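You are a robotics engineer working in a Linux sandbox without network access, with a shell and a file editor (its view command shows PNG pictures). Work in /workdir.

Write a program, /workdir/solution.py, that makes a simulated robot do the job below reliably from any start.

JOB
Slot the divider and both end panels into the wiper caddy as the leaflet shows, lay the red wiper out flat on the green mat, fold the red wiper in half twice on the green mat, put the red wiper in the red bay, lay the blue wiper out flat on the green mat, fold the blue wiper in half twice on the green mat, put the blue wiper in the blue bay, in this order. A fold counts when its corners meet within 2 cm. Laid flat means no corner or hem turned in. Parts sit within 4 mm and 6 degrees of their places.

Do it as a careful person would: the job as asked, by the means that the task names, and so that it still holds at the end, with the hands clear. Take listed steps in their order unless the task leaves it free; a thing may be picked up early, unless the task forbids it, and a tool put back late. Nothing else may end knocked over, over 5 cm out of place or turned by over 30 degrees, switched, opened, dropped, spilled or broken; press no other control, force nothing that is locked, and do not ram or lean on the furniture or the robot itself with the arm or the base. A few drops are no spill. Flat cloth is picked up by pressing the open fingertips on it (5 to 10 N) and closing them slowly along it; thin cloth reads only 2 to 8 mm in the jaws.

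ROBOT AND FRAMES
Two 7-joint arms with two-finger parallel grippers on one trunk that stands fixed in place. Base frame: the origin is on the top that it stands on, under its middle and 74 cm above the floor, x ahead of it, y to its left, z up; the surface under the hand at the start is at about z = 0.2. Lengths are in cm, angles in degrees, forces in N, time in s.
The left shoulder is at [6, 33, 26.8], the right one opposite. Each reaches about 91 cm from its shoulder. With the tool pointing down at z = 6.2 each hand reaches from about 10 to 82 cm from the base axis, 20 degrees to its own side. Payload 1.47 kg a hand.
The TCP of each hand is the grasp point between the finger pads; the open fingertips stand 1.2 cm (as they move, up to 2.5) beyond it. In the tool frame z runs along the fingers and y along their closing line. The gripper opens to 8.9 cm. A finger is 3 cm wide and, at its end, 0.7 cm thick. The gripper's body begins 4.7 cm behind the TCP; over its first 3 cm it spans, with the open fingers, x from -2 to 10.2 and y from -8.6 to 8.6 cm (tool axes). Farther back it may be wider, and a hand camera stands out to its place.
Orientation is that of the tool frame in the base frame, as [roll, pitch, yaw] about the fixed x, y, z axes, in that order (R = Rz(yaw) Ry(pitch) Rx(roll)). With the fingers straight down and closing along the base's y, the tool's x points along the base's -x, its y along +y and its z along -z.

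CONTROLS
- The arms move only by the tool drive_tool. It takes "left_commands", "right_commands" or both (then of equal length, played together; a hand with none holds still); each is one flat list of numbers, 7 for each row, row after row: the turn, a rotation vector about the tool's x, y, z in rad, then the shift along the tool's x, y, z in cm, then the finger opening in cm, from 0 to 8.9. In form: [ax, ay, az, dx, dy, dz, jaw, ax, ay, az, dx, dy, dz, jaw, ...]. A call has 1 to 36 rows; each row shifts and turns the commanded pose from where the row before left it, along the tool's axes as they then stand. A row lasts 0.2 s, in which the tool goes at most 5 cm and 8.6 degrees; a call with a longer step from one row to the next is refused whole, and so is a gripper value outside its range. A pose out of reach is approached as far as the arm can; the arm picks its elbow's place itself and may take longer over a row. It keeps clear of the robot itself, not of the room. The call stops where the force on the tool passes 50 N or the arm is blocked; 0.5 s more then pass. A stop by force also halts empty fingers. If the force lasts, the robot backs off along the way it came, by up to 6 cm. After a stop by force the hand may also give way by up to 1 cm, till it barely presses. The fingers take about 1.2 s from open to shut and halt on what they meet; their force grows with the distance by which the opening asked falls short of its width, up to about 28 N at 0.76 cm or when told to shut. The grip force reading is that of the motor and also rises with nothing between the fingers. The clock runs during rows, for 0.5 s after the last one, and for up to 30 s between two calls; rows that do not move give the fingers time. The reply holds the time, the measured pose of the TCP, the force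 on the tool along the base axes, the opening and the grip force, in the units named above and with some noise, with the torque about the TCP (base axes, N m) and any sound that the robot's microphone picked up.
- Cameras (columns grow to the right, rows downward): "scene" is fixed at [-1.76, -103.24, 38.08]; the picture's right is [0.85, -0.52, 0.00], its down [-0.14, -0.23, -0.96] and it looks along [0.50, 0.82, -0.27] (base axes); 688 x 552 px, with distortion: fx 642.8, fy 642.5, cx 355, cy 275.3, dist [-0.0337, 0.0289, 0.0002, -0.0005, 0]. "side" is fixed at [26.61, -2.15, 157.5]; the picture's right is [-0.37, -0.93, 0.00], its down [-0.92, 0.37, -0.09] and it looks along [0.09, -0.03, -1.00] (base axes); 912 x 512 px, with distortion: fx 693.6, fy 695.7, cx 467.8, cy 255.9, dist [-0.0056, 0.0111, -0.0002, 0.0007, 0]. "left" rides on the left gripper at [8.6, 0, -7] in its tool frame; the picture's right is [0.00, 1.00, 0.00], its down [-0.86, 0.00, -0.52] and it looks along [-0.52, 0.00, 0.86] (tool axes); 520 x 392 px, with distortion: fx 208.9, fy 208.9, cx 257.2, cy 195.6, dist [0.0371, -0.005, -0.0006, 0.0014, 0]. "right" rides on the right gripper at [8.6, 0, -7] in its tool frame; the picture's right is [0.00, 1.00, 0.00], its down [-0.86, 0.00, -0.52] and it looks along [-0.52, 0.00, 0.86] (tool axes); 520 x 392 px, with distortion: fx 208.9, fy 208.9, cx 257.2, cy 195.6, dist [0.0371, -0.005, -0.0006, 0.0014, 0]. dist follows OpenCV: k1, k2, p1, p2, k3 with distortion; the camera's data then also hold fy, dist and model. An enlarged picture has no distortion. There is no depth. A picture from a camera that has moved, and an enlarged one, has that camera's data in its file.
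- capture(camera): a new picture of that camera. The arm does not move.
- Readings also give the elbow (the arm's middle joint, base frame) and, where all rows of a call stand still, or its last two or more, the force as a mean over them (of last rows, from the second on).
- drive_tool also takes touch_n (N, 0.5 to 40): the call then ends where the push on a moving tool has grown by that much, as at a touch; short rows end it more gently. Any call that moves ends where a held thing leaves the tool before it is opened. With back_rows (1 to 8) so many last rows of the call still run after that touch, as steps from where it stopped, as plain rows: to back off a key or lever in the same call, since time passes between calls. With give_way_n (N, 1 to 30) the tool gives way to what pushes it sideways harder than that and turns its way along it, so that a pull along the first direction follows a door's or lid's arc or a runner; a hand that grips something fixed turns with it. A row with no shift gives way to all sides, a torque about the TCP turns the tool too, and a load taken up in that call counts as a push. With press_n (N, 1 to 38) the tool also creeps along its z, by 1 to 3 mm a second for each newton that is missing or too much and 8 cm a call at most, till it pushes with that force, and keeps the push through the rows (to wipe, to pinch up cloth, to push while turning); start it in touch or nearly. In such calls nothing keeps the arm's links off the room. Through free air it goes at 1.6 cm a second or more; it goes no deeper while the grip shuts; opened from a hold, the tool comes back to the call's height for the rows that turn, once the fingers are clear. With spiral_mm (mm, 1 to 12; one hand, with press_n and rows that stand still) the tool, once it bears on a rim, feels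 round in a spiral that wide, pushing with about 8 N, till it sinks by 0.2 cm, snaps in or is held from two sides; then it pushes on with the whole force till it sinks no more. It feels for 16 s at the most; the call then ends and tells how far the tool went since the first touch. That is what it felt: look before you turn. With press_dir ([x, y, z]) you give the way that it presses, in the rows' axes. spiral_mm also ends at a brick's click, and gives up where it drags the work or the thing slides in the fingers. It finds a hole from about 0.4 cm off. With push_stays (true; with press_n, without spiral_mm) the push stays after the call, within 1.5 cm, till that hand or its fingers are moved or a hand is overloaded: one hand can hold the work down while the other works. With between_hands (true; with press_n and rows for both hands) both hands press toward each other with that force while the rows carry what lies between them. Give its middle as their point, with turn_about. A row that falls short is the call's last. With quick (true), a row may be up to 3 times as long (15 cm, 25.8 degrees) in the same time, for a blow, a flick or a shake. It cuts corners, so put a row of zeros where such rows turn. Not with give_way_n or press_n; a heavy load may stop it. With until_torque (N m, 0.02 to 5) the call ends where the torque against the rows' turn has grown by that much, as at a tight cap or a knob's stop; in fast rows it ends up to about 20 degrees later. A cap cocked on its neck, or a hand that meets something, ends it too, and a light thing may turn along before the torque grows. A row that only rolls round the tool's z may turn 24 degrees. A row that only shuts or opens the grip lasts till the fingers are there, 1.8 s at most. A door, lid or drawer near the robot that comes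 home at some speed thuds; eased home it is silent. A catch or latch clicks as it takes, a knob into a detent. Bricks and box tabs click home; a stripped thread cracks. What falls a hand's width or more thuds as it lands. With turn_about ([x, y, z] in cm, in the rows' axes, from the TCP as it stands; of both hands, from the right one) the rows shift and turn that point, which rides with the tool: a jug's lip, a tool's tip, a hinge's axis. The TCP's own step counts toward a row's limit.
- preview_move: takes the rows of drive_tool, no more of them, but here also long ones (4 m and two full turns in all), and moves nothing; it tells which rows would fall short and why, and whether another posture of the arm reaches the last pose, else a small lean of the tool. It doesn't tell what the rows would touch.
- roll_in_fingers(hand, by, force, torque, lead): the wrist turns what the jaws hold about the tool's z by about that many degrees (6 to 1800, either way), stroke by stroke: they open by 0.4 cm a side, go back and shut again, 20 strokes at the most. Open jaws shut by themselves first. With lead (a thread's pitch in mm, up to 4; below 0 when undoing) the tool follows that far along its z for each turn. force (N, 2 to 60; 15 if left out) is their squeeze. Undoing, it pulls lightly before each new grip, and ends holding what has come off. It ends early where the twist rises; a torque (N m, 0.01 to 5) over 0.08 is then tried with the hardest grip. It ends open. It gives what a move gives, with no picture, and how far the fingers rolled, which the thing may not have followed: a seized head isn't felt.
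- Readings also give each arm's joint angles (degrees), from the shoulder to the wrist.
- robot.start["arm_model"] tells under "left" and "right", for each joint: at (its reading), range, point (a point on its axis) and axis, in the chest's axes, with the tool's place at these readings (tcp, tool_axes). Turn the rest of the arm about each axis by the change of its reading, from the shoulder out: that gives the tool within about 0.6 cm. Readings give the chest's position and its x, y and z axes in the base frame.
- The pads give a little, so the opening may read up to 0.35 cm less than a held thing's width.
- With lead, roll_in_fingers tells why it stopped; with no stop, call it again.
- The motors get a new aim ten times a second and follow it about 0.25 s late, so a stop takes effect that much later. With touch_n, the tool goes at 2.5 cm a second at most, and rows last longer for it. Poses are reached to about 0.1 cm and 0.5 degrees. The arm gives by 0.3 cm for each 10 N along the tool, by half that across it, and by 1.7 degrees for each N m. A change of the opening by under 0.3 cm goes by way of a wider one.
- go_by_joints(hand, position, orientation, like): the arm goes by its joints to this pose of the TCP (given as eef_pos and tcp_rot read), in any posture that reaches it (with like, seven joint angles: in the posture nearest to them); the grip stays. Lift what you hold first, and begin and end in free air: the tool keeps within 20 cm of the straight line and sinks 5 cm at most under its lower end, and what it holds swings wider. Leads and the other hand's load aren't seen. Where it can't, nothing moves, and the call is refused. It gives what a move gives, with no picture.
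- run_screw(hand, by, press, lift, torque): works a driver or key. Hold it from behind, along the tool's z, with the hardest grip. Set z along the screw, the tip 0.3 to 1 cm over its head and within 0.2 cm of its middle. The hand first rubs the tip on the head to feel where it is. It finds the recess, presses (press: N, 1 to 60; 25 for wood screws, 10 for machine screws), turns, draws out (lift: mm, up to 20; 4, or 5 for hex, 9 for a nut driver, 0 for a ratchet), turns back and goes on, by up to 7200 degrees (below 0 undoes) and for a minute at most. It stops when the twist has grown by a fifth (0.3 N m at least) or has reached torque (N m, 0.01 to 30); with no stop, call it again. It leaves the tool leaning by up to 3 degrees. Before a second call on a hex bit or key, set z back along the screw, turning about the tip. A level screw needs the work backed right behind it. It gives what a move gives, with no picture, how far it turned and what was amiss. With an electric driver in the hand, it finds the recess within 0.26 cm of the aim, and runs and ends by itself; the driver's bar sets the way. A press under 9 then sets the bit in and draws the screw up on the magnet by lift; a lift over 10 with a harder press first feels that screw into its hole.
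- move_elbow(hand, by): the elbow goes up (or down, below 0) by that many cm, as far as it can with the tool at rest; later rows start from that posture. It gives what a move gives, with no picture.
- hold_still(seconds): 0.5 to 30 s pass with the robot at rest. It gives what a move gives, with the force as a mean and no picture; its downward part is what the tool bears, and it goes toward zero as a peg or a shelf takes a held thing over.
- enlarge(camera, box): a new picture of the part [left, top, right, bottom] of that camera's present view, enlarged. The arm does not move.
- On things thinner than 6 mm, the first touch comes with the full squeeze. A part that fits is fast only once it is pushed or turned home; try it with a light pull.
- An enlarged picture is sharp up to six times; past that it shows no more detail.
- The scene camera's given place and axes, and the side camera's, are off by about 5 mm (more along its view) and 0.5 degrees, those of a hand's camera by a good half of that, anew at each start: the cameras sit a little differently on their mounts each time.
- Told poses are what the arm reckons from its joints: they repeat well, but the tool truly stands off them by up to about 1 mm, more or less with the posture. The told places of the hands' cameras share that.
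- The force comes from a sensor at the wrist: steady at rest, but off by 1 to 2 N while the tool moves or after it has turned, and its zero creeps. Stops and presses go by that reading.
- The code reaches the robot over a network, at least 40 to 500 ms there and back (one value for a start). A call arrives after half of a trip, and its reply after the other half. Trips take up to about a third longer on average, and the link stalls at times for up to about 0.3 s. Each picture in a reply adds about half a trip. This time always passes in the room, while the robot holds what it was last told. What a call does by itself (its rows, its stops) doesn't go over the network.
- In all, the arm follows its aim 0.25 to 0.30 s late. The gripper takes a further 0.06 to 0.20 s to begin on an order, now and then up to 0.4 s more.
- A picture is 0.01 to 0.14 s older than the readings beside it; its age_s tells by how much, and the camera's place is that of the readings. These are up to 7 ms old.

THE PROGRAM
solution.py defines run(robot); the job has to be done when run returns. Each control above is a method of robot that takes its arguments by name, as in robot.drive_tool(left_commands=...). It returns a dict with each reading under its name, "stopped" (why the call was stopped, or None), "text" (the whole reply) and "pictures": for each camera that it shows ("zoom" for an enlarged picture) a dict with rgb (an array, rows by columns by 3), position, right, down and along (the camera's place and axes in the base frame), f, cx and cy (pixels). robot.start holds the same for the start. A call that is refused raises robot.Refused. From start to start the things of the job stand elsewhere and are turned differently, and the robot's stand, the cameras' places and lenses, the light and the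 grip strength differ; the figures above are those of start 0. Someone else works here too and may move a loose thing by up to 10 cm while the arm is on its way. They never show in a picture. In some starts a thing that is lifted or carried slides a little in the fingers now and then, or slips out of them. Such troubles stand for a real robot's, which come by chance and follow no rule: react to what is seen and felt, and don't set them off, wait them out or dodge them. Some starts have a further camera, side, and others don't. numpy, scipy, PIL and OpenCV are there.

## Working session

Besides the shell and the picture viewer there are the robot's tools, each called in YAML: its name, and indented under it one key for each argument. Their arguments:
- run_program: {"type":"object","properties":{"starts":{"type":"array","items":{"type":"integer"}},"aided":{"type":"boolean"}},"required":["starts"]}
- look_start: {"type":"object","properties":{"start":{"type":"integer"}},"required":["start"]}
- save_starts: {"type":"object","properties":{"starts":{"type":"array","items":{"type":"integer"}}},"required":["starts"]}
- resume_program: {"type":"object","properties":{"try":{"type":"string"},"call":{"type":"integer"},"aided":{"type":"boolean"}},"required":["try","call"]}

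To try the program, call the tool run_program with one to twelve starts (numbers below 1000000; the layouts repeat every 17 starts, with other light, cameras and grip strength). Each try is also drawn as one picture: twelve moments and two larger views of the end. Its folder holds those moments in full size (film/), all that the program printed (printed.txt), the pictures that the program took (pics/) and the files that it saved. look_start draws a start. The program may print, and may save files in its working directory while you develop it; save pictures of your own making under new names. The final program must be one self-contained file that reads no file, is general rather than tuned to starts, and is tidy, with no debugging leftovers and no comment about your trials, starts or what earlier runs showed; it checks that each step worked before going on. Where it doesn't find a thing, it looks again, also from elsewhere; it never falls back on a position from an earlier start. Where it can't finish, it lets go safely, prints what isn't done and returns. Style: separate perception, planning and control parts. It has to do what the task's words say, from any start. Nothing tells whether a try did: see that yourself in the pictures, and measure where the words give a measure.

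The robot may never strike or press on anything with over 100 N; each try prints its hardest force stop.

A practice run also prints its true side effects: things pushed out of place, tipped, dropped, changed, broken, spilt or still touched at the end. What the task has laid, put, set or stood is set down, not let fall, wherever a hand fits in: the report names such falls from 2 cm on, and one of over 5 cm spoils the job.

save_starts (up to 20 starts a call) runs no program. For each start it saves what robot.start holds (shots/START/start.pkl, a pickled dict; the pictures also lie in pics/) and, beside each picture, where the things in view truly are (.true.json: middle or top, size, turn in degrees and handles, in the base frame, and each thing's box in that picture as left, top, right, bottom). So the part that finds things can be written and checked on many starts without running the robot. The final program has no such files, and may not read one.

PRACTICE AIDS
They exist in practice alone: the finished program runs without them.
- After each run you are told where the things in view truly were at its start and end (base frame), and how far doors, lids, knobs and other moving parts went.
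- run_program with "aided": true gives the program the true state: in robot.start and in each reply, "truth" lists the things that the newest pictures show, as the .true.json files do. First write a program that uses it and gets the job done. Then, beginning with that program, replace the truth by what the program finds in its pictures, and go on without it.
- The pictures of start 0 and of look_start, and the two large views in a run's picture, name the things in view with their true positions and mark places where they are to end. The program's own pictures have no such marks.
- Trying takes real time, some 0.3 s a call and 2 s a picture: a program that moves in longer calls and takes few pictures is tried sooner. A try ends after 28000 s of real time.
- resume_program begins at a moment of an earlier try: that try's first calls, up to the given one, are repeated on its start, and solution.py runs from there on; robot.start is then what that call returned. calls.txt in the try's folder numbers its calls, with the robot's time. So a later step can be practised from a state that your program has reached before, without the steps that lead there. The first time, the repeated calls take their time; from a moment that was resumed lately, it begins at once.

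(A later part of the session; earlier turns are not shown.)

```bash
cd /workdir; cat src/c_things.py; cat src/z_dev.py; cat exp/g2.py
```

```text
@dataclass
class Mat:
    """The free part of the mat, in a frame at its near left corner: x away from the robot, y to the left."""
    frame: Frame
    foot: tuple

    def depth(self, y):
        """How far the mat is free before the leaflet's foot."""
        point, direction = self.foot
        return point[0] + (y - point[1]) * direction[0] / direction[1]


def find_mat(views, caddy):
    """The mat's near and left edges and the foot of the leaflet, left of the caddy."""
    xs, ys = np.arange(-32, 26, 0.2), np.arange(CADDY_HALF[1] + 1, 70, 0.2)
    grid = caddy.out(np.stack(np.meshgrid(xs, ys, indexing="ij"), -1))
    points = lift(grid, MAT_TOP)
    green, seen = np.full(grid.shape[:2], -1.0), np.zeros(grid.shape[:2], bool)
    for view in views:
        shown = view.shows(points)
        green = np.where(shown & ~seen, view.sample(view.tint("green"), view.project(points)), green)
        seen |= shown
    level = np.percentile(green[40:190, 20:190], 70)
    if level < TINT_LEAST["green"]:
        raise Trouble("the green mat is not in sight")
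    parts, count = ndimage.label(ndimage.binary_opening(green > 0.55 * level, iterations=3))
    mat = np.isin(parts, 1 + np.flatnonzero(np.bincount(parts[40:230, 20:190].ravel(), minlength=count + 1)[1:] > 400))
    inside = ndimage.binary_erosion(seen, iterations=3)

    def border(cells):
        cells = [cell for cell in cells if mat[cell] and inside[cell]]
        if len(cells) < 25:
            raise Trouble("an edge of the green mat is not in sight")
        found = np.array([grid[cell] for cell in cells])
        lines = [(a, unit(b - a)) for a, b in itertools.combinations(found[::max(1, len(found) // 25)], 2)]
        near = max((np.abs((found - p) @ across(d)) < 0.3 for p, d in lines), key=np.sum)
        return fit_line(found[near])

    columns = np.flatnonzero(mat.sum(0) > 60)[15:-15]
    rows = np.flatnonzero(mat.sum(1) > 100)[8:-8]
    near = border([(mat[:, j].argmax(), j) for j in columns])
    far = border([(len(xs) - 1 - mat[::-1, j].argmax(), j) for j in columns])
    left = border([(i, len(ys) - 1 - mat[i, ::-1].argmax()) for i in rows])
    if abs(near[1] @ left[1]) > 0.04 or abs(near[1] @ across(far[1])) > 0.25:
        raise Trouble("the edges of the green mat do not fit together")
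    frame = Frame(crossing(near, left), caddy.angle + wrap(heading(near[1]) - 90 - caddy.angle, 180))
    return Mat(frame, (frame.into(far[0]), far[1] @ frame.axes.T))


# ---------------------------------------------------------------- perception: panels

@dataclass
class Panel:
    """Its frame lies under its plate; once it has toppled, on the lower edge of its foot, with y toward its top."""
    kind: str
    frame: Frame
    floor: float = MAT_TOP
    score: float = 0.0
    tilt: float = 0.0

    @property
    def top(self):
        return self.floor + PANEL_HEIGHT[self.kind]

    def ridge(self):
        """Points along its upper edge."""
        points, _, numbers = panel_edges(self)
        return lift(self.frame.out(points[numbers == 2, :2] * [1.12, 1.0]), self.floor + points[numbers == 2, 2])

    def covers(self, xy):
        return (np.abs(self.frame.into(xy) - [0.0, 3.0 * bool(self.tilt)]) < [8.0, 2.3]).all(-1)

    def reversed(self):
        """A toppled panel of the same outline, with its foot on the other side."""
        return replace(self, frame=Frame(self.frame.out([0.0, PANEL_HEIGHT[self.kind] + 0.4]), self.frame.angle + 180))

    def distance(self, other):
        return norm(self.ridge()[:, None, :2] - other.ridge()[:, :2]).min()


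def panel_edges(panel):
    """Points on a panel's edges, with the edges' directions and numbers, in the panel's own frame."""
    (a, b), height, sole = FOOT_HALF, PANEL_HEIGHT[panel.kind], 0.25
    lines = [((-a, b, sole), (a, b, sole), 20), ((-a, -b, sole), (a, -b, sole), 20),
             ((-8.3, 0, height), (8.3, 0, height), 20),
             ((a, -b, sole), (a, b, sole), 6), ((-a, -b, sole), (-a, b, sole), 6),
             ((PANEL_HALF, 0, 0.8), (PANEL_HALF, 0, height - 0.6), 6),
             ((-PANEL_HALF, 0, 0.8), (-PANEL_HALF, 0, height - 0.6), 6)]
    if panel.tilt and panel.kind == "end panel":
        lines[3:5] = [((-2.8, 0, z), (2.8, 0, z), 6) for z in HANDLE_EDGES]
    points, directions, numbers = [], [], []
    for k, (start, end, count) in enumerate(lines):
        start, end = np.array(start, float), np.array(end, float)
        points += [start + (end - start) * (i + 0.5) / count for i in range(count)]
        directions += [unit(end - start)] * count
        numbers += [k] * count
    topple = Rotation.from_euler("x", -panel.tilt, degrees=True)
    return topple.apply(np.array(points) - [0.0, b * bool(panel.tilt), 0.0]), topple.apply(directions), np.array(numbers)


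class EdgeMap:
    """How strongly a picture changes across each direction."""

    def __init__(self, view, blur):
        self.view = view
        image = np.log(cv2.GaussianBlur(view.rgb, (0, 0), 0.7) + 25)
        image = np.dstack([image.mean(-1), 2.0 * (image[..., 1] - (image[..., 0] + image[..., 2]) / 2)])
        gx, gy = (cv2.Sobel(image, cv2.CV_32F, *order, scale=0.125) for order in ((1, 0), (0, 1)))
        xx, xy, yy = (gx * gx).sum(-1), (gx * gy).sum(-1), (gy * gy).sum(-1)
        weight = 1 / (xx + yy + 0.04 ** 2)
        self.field = cv2.GaussianBlur(np.dstack([(yy - xx) * weight, -2 * xy * weight]), (0, 0), blur)

    def support(self, points, directions):
        """From -1 to 1: whether the picture has an edge at these points that runs in these directions."""
        pixels = self.view.project(points)
        d = unit(self.view.project(points + 0.3 * directions) - pixels)
        f = self.view.sample(self.field, pixels)
        return f[..., 0] * (d[..., 0] ** 2 - d[..., 1] ** 2) + f[..., 1] * 2 * d[..., 0] * d[..., 1]


def panel_scores(maps, panel, places):
    """How well such a panel at each [x, y, angle] explains the pictures' edges."""
    local, local_directions, numbers = panel_edges(panel)
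    u, height = along(places[:, 2])[:, None], PANEL_HEIGHT[panel.kind]

    def turned(v):
        return lift(v[:, :1] * u + v[:, 1:2] * across(u), v[:, 2])

    points, directions = turned(local) + lift(places[:, None, :2], panel.floor), turned(local_directions)
    member = np.float32(numbers[:, None] == np.arange(7))
    total, count = 0.0, 0.0
    for edges in maps:
        view = edges.view
        side = ((view.eye[:2] - places[:, :2]) * across(u[:, 0])).sum(-1)[:, None]
        behind = (side * local[:, 1] < 0) & (np.abs(side) * height > np.abs(local[:, 1]) * (view.eye[2] - height))
        weight = view.shows(points) & ~(numbers == 0 if panel.tilt else behind)
        total = total + (edges.support(points, directions) * weight) @ member
        count = count + np.float32(weight) @ member
    edge = total / (count + 0.15 * member.sum(0))
    if panel.tilt:
        rim = edge[:, [1, 2, 5, 6]]
        return (rim.min(1) + rim.mean(1) + 0.6 * edge[:, 3:5].mean(1)) / 2.4
    foot = (total[:, 0] + total[:, 1]) / (count[:, 0] + count[:, 1] + 6)
    long_edges = np.minimum(foot, edge[:, 2]) + (foot + edge[:, 2]) / 2
    return (long_edges + 0.8 * edge[:, 3:5].mean(1) + 0.4 * edge[:, 5:].mean(1)) / 3.2


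def refine_panel(maps, panel, reach):
    """The panel at the best fitting place near its own, by a search that narrows."""
    steps, place = np.array(list(itertools.product((-1, -0.5, 0, 0.5, 1), repeat=3))), lift(panel.frame.origin, panel.frame.angle)
    for scale in reach:
        u = along(place[2])
        shift = steps[:, :1] * 1.5 * u + steps[:, 1:2] * 0.7 * across(u)
        places = place + scale * np.concatenate([shift, steps[:, 2:] * 5], 1)
        scores = panel_scores(maps, panel, places)
        place = places[scores.argmax()]
    return replace(panel, frame=Frame(place[:2], place[2]), score=float(scores.max()))


def measure_panel(view, panel):
    """A panel's exact place from a close picture, given roughly where it is."""
    for blur, reach in ((2.0, (0.7,)), (0.8, (0.35, 0.15, 0.06))):
        panel = refine_panel([EdgeMap(view, blur)], panel, reach)
    return panel


def panel_guesses(view, panel):
    """Places of such a panel at which a straight stretch in the picture would be one of its long edges."""
    grey = np.uint8(np.clip(100 * np.log(view.rgb[..., [0, 2]].mean(-1) / 25 + 1), 0, 255))
    segments = cv2.createLineSegmentDetector().detect(grey)[0]
    points, _, numbers = panel_edges(panel)
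    guesses = [np.zeros((0, 3))]
    for number in range(bool(panel.tilt), 3) if segments is not None else ():
        _, offset, z = points[numbers == number][0]
        for a, b in view.ground(segments.reshape(-1, 2), panel.floor + z).reshape(-1, 2, 2):
            length, slack = norm(b - a), max(0.5, PANEL_HALF - norm(b - a) / 2)
            for u in (unit(b - a), unit(a - b))[:1 + bool(panel.tilt)] if 5 < length < 20 else ():
                guesses.append([[*((a + b) / 2 + shift * u - offset * across(u)), heading(u)]
                                for shift in np.linspace(-slack, slack, 1 + 2 * int(slack + 0.5))])
    return np.concatenate(guesses)


def is_pale(view, panel):
    """Whether the picture has no colour where the plate of a toppled panel would be."""
    pixels = view.project(lift(panel.frame.out(list(itertools.product(range(-7, 8), (1.5, 2.5, 3.5)))), 1.3))
    rgb = view.sample(view.rgb, pixels)
    return np.percentile(np.ptp(rgb, axis=-1) / (rgb.max(-1) + 1), 85) < 0.22


def find_panels(views, allowed, toppled=False):
    """The standing or else the toppled panels in the pictures, best first; `allowed` tells where one may be."""
    coarse, fine = [EdgeMap(view, 1.3) for view in views], [EdgeMap(view, 0.7) for view in views]
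    found = []
    for kind, tilt in TOPPLED if toppled else zip(PANEL_HEIGHT, (0.0, 0.0)):
        model = Panel(kind, None, tilt=tilt)
        places = np.concatenate([panel_guesses(view, model) for view in views])
        places = places[allowed(places[:, :2])]
        scores = panel_scores(coarse, model, places) if len(places) else np.zeros(0)
        for _ in range(min(8, len(places))):
            best = places[scores.argmax()]
            frame = Frame(best[:2], best[2])
            scores[(np.abs(frame.into(places[:, :2])) < [4, 0.7]).all(1) & (np.abs(wrap(places[:, 2] - best[2], 180)) < 8)] = -9
            found.append(refine_panel(fine, refine_panel(coarse, replace(model, frame=frame), (1.0,)), (0.5, 0.2)))
    kept = []
    for panel in sorted(found, key=lambda p: -p.score):
        spine = panel.frame.out([[u, 3.0 * toppled] for u in range(-7, 8)])
        if (panel.score > 0.3 and not any(other.covers(spine).any() for other in kept)
                and (not toppled or any(is_pale(view, panel) for view in views))):
            kept.append(panel)
    return kept


# ---- development harness
import builtins, pickle, time, traceback
np.set_printoptions(precision=2, suppress=True, linewidth=200)
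_log = open('log.txt', 'w'); DATA = []; STATE = {}; CALLS = []
def log(*a): builtins.print('%6.1f' % STATE['job'].rig.reply['t'] if 'job' in STATE else '', *a, file=_log, flush=True)
def r1(v): return np.round(np.asarray(v, float), 1).tolist()
def r2(v): return np.round(np.asarray(v, float), 2).tolist()
def true(name):
    T = STATE.get('truth') or []
    return [t for t in (T['things'] if isinstance(T, dict) else T) if t['name'] == name]
def tc(colour):
    t = true(colour + ' wiper')
    return np.array(t[0]['own_corners']) if t else None
def tcs(colour):
    t = true(colour + ' wiper')
    if not t: return 'unseen'
    C = np.array(t[0]['own_corners']); D = norm(C[:, None] - C)
    return f"TRUE {r1(C)} open {t[0]['lies_open']} top {t[0]['top_z']} sides {r1([D[i, (i + 1) % 4] for i in range(4)])} max {D.max():.1f}"
class Spy:
    def __init__(s, robot): s.r = robot; s.start = robot.start; s.Refused = robot.Refused; s.n = 0
    def __getattr__(s, k):
        def f(**kw):
            try: r = getattr(s.r, k)(**kw)
            except s.Refused as e: log('      REFUSED', k, str(e)[:150]); raise
            if k in ('capture', 'enlarge'):
                STATE['truth'] = r.get('truth'); p = next(iter(r['pictures'].values())); s.n += 1
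                rig = STATE['job'].rig
                DATA.append(dict(n=s.n, hand=kw['camera'], tag=STATE.get('tag'), t=rig.reply['t'], at={h: rig.at[h].copy() for h in HANDS}, err=rig.errors.get(kw['camera']), truth=r.get('truth'),
                                 pic={**p, 'rgb': cv2.imencode('.jpg', p['rgb'][..., ::-1], [1, 95, cv2.IMWRITE_JPEG_SAMPLING_FACTOR, cv2.IMWRITE_JPEG_SAMPLING_FACTOR_444])[1]}))
            elif k == 'preview_move':
                if 'fall short' in r['text']: log('      preview:', r['text'][:120].replace('\n', ' '))
            else:
                if k == 'go_by_joints': log('      joints', kw['hand'][0], r1(r[kw['hand'] + '_joint angles']), f"{r['t'] - STATE['job'].rig.reply['t']:.1f}s")
                if k == 'drive_tool': CALLS.append((STATE.get('tag'), {a: b for a, b in kw.items() if 'commands' not in a}, {a: b for a, b in r.items() if a not in ('pictures', 'truth', 'text')}))
                x = [l for l in r['text'].split('\n') if not l.startswith(('t:', 'left_', 'right_', 'chest', 'left joints', 'right joints', 'truth', 'head pan', 'stops so far')) and 'changed by as much' not in l]
                if x: log('      !', ' | '.join(x)[:220])
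            return r
        return f
def traced(cls, name, after=None):
    f = getattr(cls, name)
    def g(self, *a, **k):
        old = STATE.get('tag'); STATE['tag'] = name if cls is Job else old
        if cls is Job and not after: log('>', name, *[x for x in a if isinstance(x, (str, int, float))])
        try: r = f(self, *a, **k)
        except Trouble as e: log('  TROUBLE in', name, e); raise
        finally: STATE['tag'] = old
        if after: log(' ', name, after(self, a, r))
        return r
    setattr(cls, name, g)
def gaps(colour):
    C = tc(colour)
    if C is None: return 'GAPS ?'
    D = norm(C[:, None] - C); return f"GAPS {r1(sorted(D[np.triu_indices(4, 1)]))}"
def _see(self, a, o):
    s = read_sheet(o); past = STATE.get('past')
    DATA[-1].update(outline=o.points, colour=a[0], trail=past and past.trail, stage=STATE.get('stage'), end=STATE.get('end'))
    return (f"#{DATA[-1]['n']} {DATA[-1]['hand'][0]} cover {s.cover:.3f} fault {s.fault:.1f} dent {r1(s.dents)} ruck {r2(s.rucks)} curl {r1(s.curls)} mat {self.table.on_mat(o):.2f}\n         {tcs(a[0])}")
def _ins(self, a, p):
    T = true('caddy ' + p.kind)
    if not T: return f'{p.score:.2f}'
    k = min(T, key=lambda t: norm(np.array(t['centre'][:2]) - p.frame.origin))
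    return f"#{DATA[-1]['n']} {a[0]} {p.score:.2f} err {r2(Frame(np.array(k['centre'][:2]), k['yaw']).into(p.frame.origin))} {wrap(p.frame.angle - k['yaw'], 180):.1f} yaw {a[2]:.0f}"
traced(Job, 'survey', lambda s, a, r: f"{r2(s.table.caddy.origin)} {s.table.caddy.angle:.2f} {({h: r2(e) for h, e in s.rig.errors.items()})}")
traced(Job, 'look_over_mat', lambda s, a, r: f"{r1(s.table.mat.frame.origin)} {s.table.mat.frame.angle:.1f} room {s.table.spot()[1]:.1f} spot {r1(s.table.spot()[0].origin)} {[(p.kind, r2(p.score), r1(p.frame.origin)) for p in s.loose]}")
traced(Job, 'see_wiper', _see); traced(Job, 'inspect', _ins)
traced(Job, 'plan_transfer', lambda s, a, r: r and f"{r[0]} {r[1]} pick {r1(r[2][:4])} place {r1(r[3][-1][:4])}")
_mp = measure_panel
def measure_panel(view, panel):
    r = STATE['mp'] = _mp(view, panel); return r
def _seated(s, a, r):
    g = seated(s.table, *a); m = STATE['mp']; T = true('caddy ' + a[0]); C = true('wiper caddy')
    k = min(T, key=lambda t: norm(np.array(t['centre'][:2]) - g.frame.origin)) if T else None
    return f"#{DATA[-1]['n']} {r} score {m.score:.2f} off {r2(m.frame.origin - g.frame.origin)} {m.frame.angle - g.frame.angle:.1f} caddy {r2(s.table.caddy.origin)} {s.table.caddy.angle:.1f} TRUE {C and (C[0]['centre'], C[0]['yaw'])} {k and (k['centre'], k['yaw'], k['tilt'])}"
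traced(Job, 'is_seated', _seated)
traced(Rig, 'slot_panel', lambda s, a, r: f"{r} {r2(s.at[a[0]][2] - a[1][-1][2] - 1)}")
def _off(p):
    C = tc(STATE['colour']); return r1(norm(C[:, :2] - p).min()) if C is not None else '?'
traced(Job, 'stroke', lambda s, a, r: f"{r} {[(r1(p), r1(d)) for p, d in a[0]]}")
traced(Job, 'bay_content', lambda s, a, r: f"RESULT bay #{DATA[-1]['n']} {r and r1(cv2.minAreaRect(np.float32(r.points))[1])} {r and r1(np.abs(s.table.bay(a[0]).into(r.points)).max(0))} {gaps(a[0])} {tcs(a[0])}")
traced(Job, 'find_caddy_again', lambda s, a, r: f"{r2(s.table.caddy.origin)} {s.table.caddy.angle:.1f}")
def before(cls, name, fn):
    f = getattr(cls, name)
    def g(self, *a, **k): fn(self, *a); return f(self, *a, **k)
    setattr(cls, name, g)
before(Job, 'lay_from_pair', lambda s, c, P, hem, past: log(f"  pair {'H' if hem else 'D'} at {r1([p.place for p in P])} off {[_off(p.place) for p in P]} w {[p.width for p in P]} lays {past.hem_lays}"))
before(Job, 'slide', lambda s, c, sheet, past: STATE.update(past=past))
before(Job, 'flatten', lambda s, c, *a: STATE.update(past=None, colour=c, stage=0, end=None))
before(Job, 'fold', lambda s, *a: STATE.update(stage=min(2, STATE['stage'] + 1)))
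before(Job, 'stow', lambda s, *a: STATE.update(stage=3))
before(Job, 'hang', lambda s, hold, frame, most, *a: log('   hang turn', round(hold.turn(frame)), r1(a)))
_rf = read_folded
def read_folded(outline, creaseward):
    k = _rf(outline, creaseward); C = tc(STATE['colour']); st = STATE['stage']; DATA[-1].update(creaseward=creaseward)
    log(f"  folded{st} #{DATA[-1]['n']} misfit {k.misfit(WIPER / min(st, 2)):.1f} depths {r1(k.depths)} widths {r1(k.widths)} ang {k.frame.angle:.1f} true {C is not None and r1(np.c_[k.frame.into(C[:, :2]), C[:, 2]])} {gaps(STATE['colour'])}")
    return k
_lo = Rig.lay_over
def lay_over(s, paths, ahead):
    hs = list(paths); log('  layover', STATE['stage'], 'ahead', r1(ahead), {h: (r1(p[0][:2]), round(winding(h, p[0])), r2(s.opening(h))) for h, p in paths.items()})
    if STATE['stage'] == 2:
        s.move({h: p[1] for h, p in paths.items()}, speed=1.5); s.shift(HANDS); old = STATE.get('tag'); STATE['tag'] = 'lifted'; s.view(hs[0], [150, 140, 370, 306]); STATE['tag'] = old
        C = tc(STATE['colour']); log('   lifted', f"#{DATA[-1]['n']}", [r2(s.opening(h)) for h in hs])
    _lo(s, paths, ahead)
Rig.lay_over = lay_over
before(Job, 'iron', lambda s, sheet, past: (STATE.update(past=past), curled_corners(sheet, past) and log('  IRON', curled_corners(sheet, past))))
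traced(Rig, 'right_panel', lambda s, a, r: f"{r} {a[0]} {r1(a[1][0])} {[(t['centre'], t['yaw'], t['tilt']) for t in true('caddy end panel') + true('caddy divider')]}")
for _n in ('insert', 'clear_round', 'lay_from_tip', 'flatten', 'fold', 'stand_up', 'stow', 'unstow', 'let_go'): traced(Job, _n)
traced(Rig, 'empty_handed', lambda s, a, r: ' '.join(f"{h[0]} {'MISS' if h in r else 'ok'} {s.opening(h):.2f};" for h in a[0]))
traced(Rig, 'tauten', lambda s, a, r: f"{r:.1f} gap {norm(s.at['left'][:2] - s.at['right'][:2]):.1f}")
def peek(label, at=None, half=14):
    job = STATE['job']; rig = job.rig; v = View(rig.robot.start['pictures']['scene']); old = STATE.get('tag'); STATE['tag'] = label
    at = np.mean([rig.at[h][:3] for h in HANDS], 0) - [0, 0, 3] if at is None else np.array(at, float)
    u, w = v.project(at); r = half * v.focal[0] / norm(at - v.eye); u = np.clip(u, r, 687 - r); w = np.clip(w, .8 * r, 551 - .8 * r)
    rig.robot.enlarge(camera='scene', box=[int(u - r), int(w - .8 * r), int(u + r), int(w + .8 * r)]); STATE['tag'] = old
    log('   peek', label, f"#{DATA[-1]['n']}", tcs(STATE['colour']))
def handpeek(label, h):
    old = STATE.get('tag'); STATE['tag'] = label; STATE['job'].rig.view(h, [150, 140, 370, 306]); STATE['tag'] = old
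    log('   peek', label, f"#{DATA[-1]['n']}", tcs(STATE['colour']))
STARTS = {1257.18: 0, 1232.08: 1, 1211.96: 2, 1226.53: 3, 1345.01: 4, 1314.85: 5, 1108.65: 6, 1046.91: 7, 1377.31: 8, 929.67: 9, 1156.95: 10, 1314.57: 11, 1606.28: 12, 1325.99: 13, 1399.92: 14, 1312.35: 15, 1419.73: 16, 1679.01: 17, 1322.64: 18, 1720.66: 19, 1134.21: 20, 1384.76: 21, 1345.09: 22, 1609.22: 23, 1734.38: 24, 1341.41: 25, 1318.41: 26, 1402.23: 27, 1306.52: 28, 1126.08: 29, 1153.59: 30, 1371.22: 31, 1175.08: 32, 1373.84: 33}
def start_number(job):
    P = job.rig.robot.start['pictures']; return STARTS.get(round(P['scene']['f'] + P['scene']['position'][0] * 7 + P['left']['f'] * 3, 2), 0)
T0 = time.time()
def late(limit): return time.time() - T0 > limit
_init = Job.__init__
def __init(self, robot): STATE['job'] = self; _init(self, robot)
Job.__init__ = __init
_run = run
def run(robot):
    t0 = time.time()
    try: _run(Spy(robot))
    except Exception: log(traceback.format_exc())
    log('end; real', round(time.time() - t0))
    pickle.dump(DATA, open('data.pkl', 'wb')); pickle.dump(CALLS, open('calls.pkl', 'wb'))
LIMIT = 3000
def _late(s, *a):
    if late(LIMIT) and STATE.get('stage') == 0: raise TimeoutError
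before(Job, 'see_wiper', _late)
def _hung(s, paths):
    pass
_su = Rig.sweep_up
def sweep_up(s, paths):
    _su(s, paths); handpeek('swept', next(iter(paths)))
Rig.sweep_up = sweep_up
```

```bash
cd /workdir; sed -n 260,687p src/e_plan.py
```

```text
                     panel.floor + 2 * FOOT_HALF[1] * np.sin(tilt) + 0.2 * max(0.0, np.cos(tilt)), yaw, jaw, leaning(back, lean))
            p[:3] -= attitude(p).apply([-0.8 * np.sign(flip), 0.0, 2.0])
            path.append(p)
        options.append((lean + twist(hand, path[0]) / 9 + abs(norm(path[0][:2] - SHOULDER[hand]) - 42), hand, path))
    return [option[1:] for option in sorted(options, key=lambda option: option[0])]


# ---------------------------------------------------------------- planning: holding and stroking cloth

TIP = 2.5
PINCH_INSET = 1.8
HEM_JAW, HEM_DEPTH, TIP_JAW, TIP_DEPTH = 4.2, 3.0, 4.4, 3.3
STROKE_JAW, STROKE_INSET = 0.4, 2.9


def fingertips_at(hand, xy, z, yaw, jaw, tilt=(0.0, 0.0)):
    """A pose, leaned as far as the arm needs, with the fingertips where an upright hand would have them."""
    p = eased(hand, pose(xy, z, yaw, jaw, tilt))
    p[:3] -= TIP * (attitude(p).apply([0, 0, 1.0]) + [0, 0, 1])
    p[2] += np.sin(np.radians(norm(p[4:6])))
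    return p


@dataclass
class Pinch:
    """Where the jaws shut on a wiper, which way its edge lies from there, and how wide they start.
    The hand leans away from the other one by its splay, and turns by its skew once the wiper is up."""
    place: np.ndarray
    outward: np.ndarray
    width: float
    splay: float = 0.0
    skew: float = 0.0


def hem_pinch(point, u, inward):
    return Pinch(point + PINCH_INSET * u + HEM_DEPTH * inward, -inward, HEM_JAW)


def tip_pinch(tip):
    return Pinch(tip.point + TIP_DEPTH * tip.inward, -tip.inward, TIP_JAW)


def on_one_layer(pinch, tip, surface, deeper):
    """The pinch, moved in from a square tip till no edge runs under the fingers, so that it takes one layer only."""
    if abs(tip.angle - 90) > 16 or tip.roughness > 0.3:
        return pinch
    reach = pinch.width / 2 + 0.5

    def cost(shift):
        under = patch(pinch.place + shift * tip.inward, pinch.outward, (-reach, reach), (-1.4, 1.4))
        return max(surface.clutter(under), 0.06) + shift / 40

    return replace(pinch, place=pinch.place + min(np.arange(deeper, 6.1, 0.75), key=cost) * tip.inward)


def pair_pinches(first, second, is_hem, surface, deeper):
    """Pinches at two tips: across the hem between them at a square corner, else across the tip."""
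    u, pinches = unit(second.point - first.point), []
    for tip, arm, side in ((first, first.forward, 1), (second, second.backward, -1)):
        square = is_hem and tip.angle > 68 and arm @ u * side > 0.87
        pinch = hem_pinch(tip.point, arm, side * across(arm)) if square else tip_pinch(tip)
        pinch.skew = float(wrap(heading(u) - 90 - heading(pinch.outward))) if is_hem else 0.0
        pinches.append(on_one_layer(pinch, tip, surface, deeper))
    return pinches


@dataclass
class Hold:
    """Both hands on one edge of a wiper. Its frame has y along that edge."""
    frame: Frame
    pinches: dict
    yaws: dict
    spread: float = 0.0

    def offset(self, hand):
        y = self.frame.into(self.pinches[hand].place)[1]
        return y + np.sign(y) * self.spread

    def turn(self, frame):
        return wrap(frame.angle - self.frame.angle)

    def pose(self, hand, frame, x, z, lean=0.0, raised=1.0, jaw=0.0):
        pinch, y = self.pinches[hand], self.offset(hand)
        yaw = self.yaws[hand] + self.turn(frame) + raised * pinch.skew
        tilt = leaning(along(yaw), np.sign(y * along(yaw) @ frame.axes[1]) * pinch.splay) + leaning(frame.axes[0], lean)
        return fingertips_at(hand, frame.out([x, y]), z, yaw, jaw, tilt)

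    def paths(self, frame, way):
        """The hands' paths that take the held edge through (x, z) or (x, z, lean) in a frame."""
        return {hand: [self.pose(hand, frame, *stage) for stage in way] for hand in HANDS}

    def grips(self):
        return {hand: self.pose(hand, self.frame, 0.0, TIP_ON_CLOTH, raised=0.0, jaw=pinch.width) for hand, pinch in self.pinches.items()}

    def fits(self, table):
        """Whether the hands have room at the grips, and reach them with no more lean than is meant."""
        grips = self.grips()
        return (all(abs(norm(p[4:6]) - abs(self.pinches[hand].splay)) < 0.6 and table.suits(hand, [p]) for hand, p in grips.items())
                and clearance(grips) > ARMS_APART)

    def lifting(self, frame, x, lean=0.0):
        """From the pinch to hanging free over a place."""
        between = Frame((self.frame.origin + frame.origin) / 2, self.frame.angle + self.turn(frame) / 2)
        stages = (self.frame, 0.0, 7.0, 0.0, 0.0), (between, 0.0, 18.0, 0.0, 0.5), (frame, 0.0, 30.0), (frame, x, 30.0, lean)
        return {hand: [self.pose(hand, *stage) for stage in stages] for hand in HANDS}

    def outward(self, frame):
        return {hand: along(heading(pinch.outward) + self.turn(frame)) for hand, pinch in self.pinches.items()}

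    def gap(self):
        return abs(self.offset("left") - self.offset("right"))


def holds(frame, pinches):
    """The holds with these pinches, those with the cameras outboard first."""
    options = []
    for hand, pinch in pinches.items():
        outboard = frame.angle - 90 * np.sign(frame.into(pinch.place)[1])
        yaws = [wound(hand, frame.origin, heading(pinch.outward) + flip) for flip in (90, -90)]
        options.append(sorted(yaws, key=lambda yaw: max(100, abs(wrap(yaw + pinch.skew - outboard))) + twist(hand, pose(frame.origin, 0, yaw, 0)) / 9))
    return [Hold(frame, pinches, dict(zip(pinches, yaws))) for yaws in itertools.product(*options)]


def stroking_ways(table, strokes, at):
    """Each hand's poses at the start and the end of one or two strokes (start, shift), easiest first."""
    def choices(hand, start, shift):
        for turn in range(0, 360, 45):
            yaw = wound(hand, start, table.mat.frame.angle + turn)
            path = [fingertips_at(hand, xy, TIP_ON_CLOTH, yaw, STROKE_JAW) for xy in (start, start + shift)]
            if table.suits(hand, path) and all(strain(hand, p) == 0 and norm(p[4:6]) < 16 for p in path):
                cost = abs(yaw - at[hand][3]) / 60 + max(0, twist(hand, path[0]) - 110) / 15 + sum(norm(p[4:6]) for p in path) / 5
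                yield cost + norm(start - SHOULDER[hand]) / 10, hand, path

    options = []
    for hands in itertools.permutations(HANDS, len(strokes)):
        for chosen in itertools.product(*(choices(hand, *stroke) for hand, stroke in zip(hands, strokes))):
            paths = {hand: path for _, hand, path in chosen}
            gap = min(clearance({hand: paths[hand][k] for hand in HANDS}) for k in (0, 1)) if len(paths) > 1 else 6.0
            if gap > 3.0:
                options.append((sum(cost for cost, _, _ in chosen) - min(gap, 6.0), paths))
    return [paths for _, paths in sorted(options, key=lambda option: option[0])[:4]]


# ---------------------------------------------------------------- planning: laying a wiper flat

SPLAYS = ((0, 0), (12, 0), (0, 12), (12, 12), (21, 0), (0, 21), (21, -9), (-9, 21), (19, 19))


@dataclass
class Progress:
    """What has been tried on a wiper that is to lie flat."""
    trail: np.ndarray = None
    hung_from: str = None
    slides: int = 0
    hem_lays: int = 0
    setbacks: int = 0
    ironed: list = field(default_factory=list)

    def laid(self, trail, hung_from):
        self.trail, self.hung_from, self.slides, self.setbacks, self.ironed = trail, hung_from, 0, 0, []
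        self.hem_lays = self.hem_lays + 1 if hung_from == "hem" else 0


def lies_flat(table, outline, sheet, slides):
    """Whether a wiper lies flat and on the mat; what slides do not take out any more is a mere ripple."""
    return (sheet.fault < (1.0 if slides < 2 else 1.35) and table.on_mat(outline) > (0.97 if slides < 3 else 0.93)
            and abs(sheet.frame.angle - table.mat.frame.angle) < 20)


def curled_corners(sheet, past):
    """The corners of a nearly flat wiper that are to be ironed; one that is still far off gets a second pass."""
    return [k for k, curl in enumerate(sheet.curls)
            if sheet.open and sheet.cover > 0.96 and curl > (0.55, 0.9, np.inf)[past.ironed.count(k)]]


def ironing_ways(table, corner, outward, at):
    """One hand and its two poses: the inner finger rests on the cloth while the outer one slides off its corner."""
    options = []
    for hand, flip, slant in itertools.product(HANDS, (90, -90), (0, 20, -20, 38, -38)):
        u, yaw = along(heading(outward) + slant), wound(hand, corner, heading(outward) + slant + flip)
        path = [fingertips_at(hand, corner - outward - back * u, TIP_ON_CLOTH, yaw, jaw) for back, jaw in ((5.2, STROKE_JAW), (2.4, 6.0))]
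        if table.suits(hand, path) and all(norm(p[4:6]) < 14 and abs(p[4:6] @ across(u)) < 2.5 for p in path):
            options.append((abs(slant) + abs(yaw - at[hand][3]) / 6 + twist(hand, path[0]) / 9 + norm(corner - at[hand][:2]) / 2, hand, path))
    return [option[1:] for option in sorted(options, key=lambda option: option[0])]


def slides_for(table, sheet, past):
    """Slides (leading side, shift) that roll out the worst hem of an open wiper or centre a flat one, best first."""
    spot, room = table.spot()
    if not sheet.open or abs(sheet.frame.angle - spot.angle) > 20:
        return []
    outward = along(sheet.frame.angle + np.array([270.0, 0.0, 90.0, 180.0]))
    (x, y), (wall, edge) = spot.into(sheet.points).T, np.array(table.free_span()) - table.mat.frame.into(spot.origin)[1]
    free = y.min() - wall - 6.0, room - 0.4 - x.max(), edge + 1.0 - y.max(), x.min() + room + 4.0
    home = np.array([0.3 - x.mean(), min(0.0, edge - 1.0 - y.max()) + max(0.0, wall + 7.0 - y.min())]) @ spot.axes
    if sheet.fault < (1.0 if past.slides < 2 else 1.35):
        wanted = [(int((outward @ home).argmax()), (outward @ home).max())]
    else:
        suspect = sheet.rucks + sheet.dents / 40 - (0 if past.trail is None else 0.012 * outward @ past.trail)
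        worst = int(suspect.argmax())
        lack = WIPER - min(norm(sheet.points[k] - sheet.points[k - 1]) for k in (worst, worst - 2))
        wanted = [((worst + 2) % 4, np.clip(2 * lack + 1.5, 3.0, 7.0)), (worst, 3.5)]
    slides = []
    for (side, amount), part in itertools.product(wanted, (1.0, 0.7)):
        length, sideways = part * min(amount, free[side]), across(outward[side])
        if length > min(1.6, 0.6 * amount) and length > 0.5:
            slides.append((side, length * outward[side] + np.clip(home @ sideways, -length / 4, length / 4) * sideways))
    return slides


def slide_strokes(sheet, side, shift):
    """Sets of strokes that draw a wiper along by one side: at its corners, parting a little to keep that side
    straight; where the hands do not get there, farther in, or at its middle."""
    first, second = (corner.point + STROKE_INSET * corner.inward for corner in (sheet.corners[side], sheet.corners[(side + 1) % 4]))
    u, apart = unit(second - first), 0.12 * norm(shift)
    pairs = [[(first + a * u, shift - apart * u), (second - b * u, shift + apart * u)] for a, b in ((0, 0), (5, 0), (0, 5))]
    return pairs + [[((first + second) / 2, shift)]]


def abreast(table, pinches, angle):
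    """The holds that come side by side when turned to an angle, each with the way that their edge then faces."""
    found = []
    for splays, direction in itertools.product(SPLAYS, (1, -1)):
        right, left = (replace(pinch, splay=splay) for pinch, splay in zip(pinches[::direction], splays))
        turn = float(wrap(heading(left.place - right.place) - 90 - angle))
        if abs(turn) < 105 and norm(left.place - right.place) > 9:
            frame = Frame((left.place + right.place) / 2, angle + turn)
            found += [(abs(turn) - 15 * direction + 2 * np.abs(splays).sum(), hold, direction)
                      for hold in holds(frame, {"left": left, "right": right}) if hold.fits(table)]
    return [option[1:] for option in sorted(found, key=lambda option: option[0])]


def laying_ways(room, direction, is_hem):
    """Ways (x, z, lean) to lower a hanging wiper and draw it along the mat, longest drag first."""
    length = WIPER - HEM_DEPTH
    if direction > 0:
        end = room - 2.5 if is_hem else 5.5
        styles = [(room - 4 - length - drag, end, lean, -16.0 * is_hem) for drag, lean in ((4, 8), (4, 22), (1, 22), (-2, 30))]
    else:
        land = 1.2 - room
        styles = [(land, land + length + drag, 0.0, 0.0) for drag in (4.5, 2.5, 0.5, -2.5)]
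    return [[(direction * x, z, lean) for x, z, lean in
             ((land, 30.0, first), (land, 26.5, first), (land + 4, 24.0, first), (end - 2.5, 9.0, last),
              (end, 6.0, last), (end, 3.4, last))] for land, end, first, last in styles]


def spreading_ways(table, pinches, is_hem):
    """Holds with two pinches, each with its way to lay the wiper and that way's frame, easiest first."""
    spot, room = table.spot(WIPER if is_hem else 1.4 * WIPER)
    for style, (hold, direction) in itertools.product(range(4), abreast(table, pinches, spot.angle)):
        yield hold, laying_ways(room, direction if is_hem else 1, is_hem)[style], spot


def kite_way(table, hand, grip, outward, direction):
    """One hand's path that hangs a wiper from a corner and lays it out along the mat."""
    spot, _ = table.spot()
    low, _ = table.free_span()
    wall = low - table.mat.frame.into(spot.origin)[1]
    tail, head = (wall + 3.0, wall + 39.0) if direction > 0 else (wall + 46.5, wall + 9.5)
    turn = wrap(spot.angle + 90 * direction - heading(outward))
    yaw = wound(hand, spot.origin, grip[3] + turn)
    raised = grip[:2] + [min(0.0, 0.6 * (spot.origin[0] - grip[0])), 0.0]
    way = [(grip[:2], grip[2] + 8.0, grip[3]), (raised, 30.0, grip[3]), ([spot.origin[0], raised[1]], 44.0, (grip[3] + yaw) / 2),
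           (spot.out([0, tail - direction]), 44.0, yaw), (spot.out([0, tail]), 37.0, yaw),
           (spot.out([0, tail + 8 * direction]), 31.0, yaw), (spot.out([0, head - 2 * direction]), 8.0, yaw),
           (spot.out([0, head]), 6.0, yaw), (spot.out([0, head - 2 * direction]), 3.4, yaw)]
    return [eased(hand, pose(xy, z, a, 0.0)) for xy, z, a in way]


def kite_ways(table, pinch, at):
    """One hand, its grip, its path and the way that it draws the wiper out, easiest first."""
    options = []
    for hand, flip, direction in itertools.product(HANDS, (90, -90), (1, -1)):
        yaw = wound(hand, pinch.place, heading(pinch.outward) + flip)
        grip = fingertips_at(hand, pinch.place, TIP_ON_CLOTH, yaw, pinch.width)
        way = kite_way(table, hand, grip, pinch.outward, direction)
        if strain(hand, grip) == 0 and norm(grip[4:6]) < 13 and table.suits(hand, [grip, *way]):
            cost = (abs(way[-1][3] - yaw) + abs(yaw - at[hand][3]) / 2 + 3 * norm(way[3][4:6])
                    + 10 * norm(way[-1][4:6]) + 30 * norm(grip[4:6]) + 2 * norm(pinch.place - SHOULDER[hand]))
            options.append((cost, hand, grip, way, direction * along(table.mat.frame.angle + 90)))
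    return [option[1:] for option in sorted(options, key=lambda option: option[0])]


# ---------------------------------------------------------------- planning: folding and stowing

# A wiper is folded by lifting both ends of its middle line till the halves hang together, and laying it over.
FOLD_LAY = ((-10.3, 17.7), (-8.3, 15.3), (-5.3, 14.5), (-1.3, 12.3), (3.7, 7.9), (7.2, 4.7), (8.7, 3.4))
FOLD_LANDS = 2.6
FOLD_TURNS = (0, 16, -16, 32, -32, 48, -48, 64, -64)

# The pinches at the two ends of the middle line, for the first and the second fold: (inset, opening, splay).
OPEN_PINCHES = ((1.9, 4.0, 0.0), (1.9, 4.0, 0.0))
STRIP_PINCHES = ((1.65, 4.0, 22.0), (1.6, 4.0, 5.0))

# Fingertips take only the layer that they touch. So where two hems lie on each other, they first push the upper one
# in a little, leaning inward, and then rock back onto the lower one.
PEEL_PUSH, PEEL_LEAN = 1.05, 6.0

# A sweep gathers an edge against the inner finger: (outer finger, inner finger, roll), measured in from that edge.
STOW_SWEEP = ((-0.9, 2.8, 6.5), (2.8, 2.8, 11.0))

# A folded wiper furls when it hangs free. So it is towed, with its tail on the mat and then on the caddy's rim.
# The way into a bay, from its middle: (ahead, height, lean back).
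BAY_WAY = ((-20.0, 9.0, 0.0), (-12.0, 11.5, 0.0), (-6.0, 11.2, 0.0), (0.0, 8.6, 0.0), (3.6, 6.4, 6.0), (5.0, 4.4, 10.0))
TOW_LENGTH = 8.0


@dataclass
class Fold:
    """A hold on a wiper's middle line, and the frame along whose x it is laid over, forward (1) or backward (-1)."""
    hold: Hold
    frame: Frame
    way: int
    peel: bool

    @property
    def result(self):
        """Where the folded wiper will lie, with x toward its crease."""
        return Frame(self.frame.out([self.way * FOLD_LANDS, 0.0]), self.frame.angle + 90 - 90 * self.way)

    def paths(self):
        """The hands' paths: the grips, three poses on the way up, and the lay."""
        hold, (x, top) = self.hold, FOLD_LAY[0]
        between = Frame((hold.frame.origin + self.frame.out([self.way * x, 0.0])) / 2, self.frame.angle - hold.turn(self.frame) / 2)
        stages = [(hold.frame, 0.0, 6.5), (hold.frame, 0.0, top), (between, 0.0, top)]
        stages += [(self.frame, self.way * x, z) for x, z in FOLD_LAY]
        return {hand: [grip, *(hold.pose(hand, *stage) for stage in stages)] for hand, grip in hold.grips().items()}

    def peeling(self):
        """The hands' paths before the grips. The one at the hems, named first, pushes the upper hem in while the other waits."""
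        (hand, pinch), (other, far) = self.hold.pinches.items()
        inward, grips = unit(far.place - pinch.place), self.hold.grips()
        push = [fingertips_at(hand, pinch.place - back * inward, TIP_ON_CLOTH, grips[hand][3], pinch.width, leaning(inward, PEEL_LEAN))
                for back in (PEEL_PUSH, 0.0)]
        waiting = eased(other, moved(grips[other], 7.0 * inward + [0.0, 5.0 * SIDE[other]], dz=9.0))
        return {hand: push + [grips[hand]] * 2, other: [waiting] * 3 + [moved(grips[other], dz=2.0)]}

    def whole_paths(self):
        before = self.peeling() if self.peel else {hand: [] for hand in HANDS}
        return {hand: before[hand] + path for hand, path in self.paths().items()}

    def cost(self, table):
        """How awkward the fold is for the arms; infinite where they cannot make it."""
        if not self.hold.fits(table):
            return np.inf
        paths = self.whole_paths()
        gap = min(clearance(dict(zip(paths, step))) for step in zip(*paths.values()))
        if gap < ARMS_APART or not all(table.suits(hand, path) and not any(strain(hand, p) for p in path) for hand, path in paths.items()):
            return np.inf
        return (abs(self.hold.turn(self.frame)) / 3 - min(gap, 6.0)
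                + sum(max(0.0, max(twist(hand, p) for p in path) - 120) / 12 + np.ptp([norm(p[4:6]) for p in path[-10:]]) / 2
                      for hand, path in paths.items()))


def folds(table, line, turn, peel=False):
    """Folds along a line, with the wiper turned by so much in the air, as (cost, fold), easiest first."""
    u, spot, sizes = unit(line[1] - line[0]), table.spot()[0], STRIP_PINCHES if peel else OPEN_PINCHES
    pinches = [Pinch(end + inset * way, across(u), opening, splay) for end, way, (inset, opening, splay) in zip(line, (u, -u), sizes)]
    frame = Frame((pinches[0].place + pinches[1].place) / 2, float(heading(u)) - 90)
    found = [Fold(hold, Frame(spot.origin, frame.angle + turn), way, peel)
             for order in (HANDS, HANDS[::-1]) for hold in holds(frame, dict(zip(order, pinches))) for way in (1, -1)]
    return sorted((pair for pair in ((fold.cost(table), fold) for fold in found) if pair[0] < np.inf), key=lambda pair: pair[0])


def first_folds(table, sheet):
    """Folds of an open wiper, easiest first, counting in the second fold that each one leads to."""
    middles = (sheet.square_corners + np.roll(sheet.square_corners, -1, 0)) / 2
    sequels, last = {}, []
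    for turn in FOLD_TURNS:
        options = []
        for cost, fold in folds(table, middles[::2], turn) + folds(table, middles[1::2], turn):
            key = round(float(wrap(fold.result.angle)))
            if key not in sequels:
                line = fold.result.out([[-WIPER / 4, 0.0], [WIPER / 4, 0.0]])
                sequels[key] = min((cost for cost, _ in folds(table, line, 0, peel=True)), default=np.inf)
            (options if sequels[key] < np.inf else last).append((cost + sequels[key], fold))
        yield from (fold for _, fold in sorted(options, key=lambda option: option[0]))
    yield from (fold for _, fold in last)


def second_folds(table, strip, colour):
    """Folds of a strip, easiest first, with those ahead whose crease comes to face the wiper's bay."""
    entry = table.lane(colour)[0][0]
    for turn in FOLD_TURNS:
        options = [(cost + abs(wrap(fold.result.angle - heading(entry - fold.result.origin))) / 5, fold)
                   for cost, fold in folds(table, strip.middle_line(), turn, peel=True)]
        yield from (fold for _, fold in sorted(options, key=lambda option: option[0]))


def towing(start, places):
    """The frames of a wiper's held edge as it is towed from its start through the places: four to each place."""
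    frames = [start]
    for place in places:
        for xy in np.linspace(frames[-1].origin, place, 5)[1:]:
            frames.append(Frame(xy, frames[-1].angle + wrap(heading(xy - frames[-1].out([-TOW_LENGTH, 0.0])) - frames[-1].angle)))
    return frames[1:]


def stowing_ways(table, colour, folded):
    """One hand, its sweep at the middle of a folded wiper's crease, its way into the bay and that way's direction."""
    crease, (places, bay) = Frame(folded.middle_line()[1], folded.frame.angle), table.lane(colour)
    start = Frame(crease.out([-STOW_SWEEP[-1][0], 0.0]), crease.angle)
    towed = towing(start, [start.out([3.0, 0.0]), *places[:2]])
    square = towed[-1].angle + wrap(bay.angle - towed[-1].angle)
    stages = [(frame, z, 0.0) for frame, z in zip(towed[3:], np.interp(range(9), (0, 4, 8), (6.5, BAY_WAY[0][1], BAY_WAY[1][1])))]
    stages += [(Frame(xy, square), z, lean) for xy, (_, z, lean) in zip(places[2:], BAY_WAY[2:])]
    options = []
    for hand, flip in itertools.product(HANDS, (90, -90)):
        offset = wound(hand, crease.origin, crease.angle + flip) - crease.angle
        sweep = [fingertips_at(hand, crease.out([-(outer + inner) / 2, 0.0]), TIP_ON_CLOTH, crease.angle + offset, inner - outer,
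                               leaning(crease.axes[0], roll)) for outer, inner, roll in STOW_SWEEP]
        way = [fingertips_at(hand, frame.origin, z, frame.angle + offset, 0.0, leaning(-frame.axes[0], lean)) for frame, z, lean in stages]
        if table.suits(hand, sweep) and all(twist(hand, p) < MOST_TWIST and table.roomy(p, caddy=False) for p in way):
            cost = 10 * norm(way[-3][4:6]) + 10 * norm(sweep[0][4:6]) + max(twist(hand, p) for p in way) / 4
            options.append((cost + norm(bay.origin - SHOULDER[hand]), hand, sweep, way, bay.axes[0]))
    return [option[1:] for option in sorted(options, key=lambda option: option[0])]


def unstowing_ways(table, colour):
    """One hand, its grip on a wiper in its bay and its way back to the mat; the camera stays over the divider."""
    bay, (spot, _) = table.bay(colour), table.spot()
    place = bay.out([-np.sign(BAY_AT[colour]), 0.0])
    for hand in sorted(HANDS, key=lambda hand: norm(place - SHOULDER[hand])):
        yaw = wound(hand, place, bay.angle + 180 * (BAY_AT[colour] < 0))
        grip = fingertips_at(hand, place, TIP_ON_CLOTH + CADDY_FLOOR, yaw, TIP_JAW)
        way = [eased(hand, wound_like(hand, pose(xy, z, 0.0, 0.0), grip)) for xy, z in
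               ((place, 12.0), (place, 36.0), (spot.out([0.0, -6.0]), 36.0), (spot.out([0.0, -6.0]), 14.0), (spot.origin, 4.0))]
        yield hand, grip, way
```

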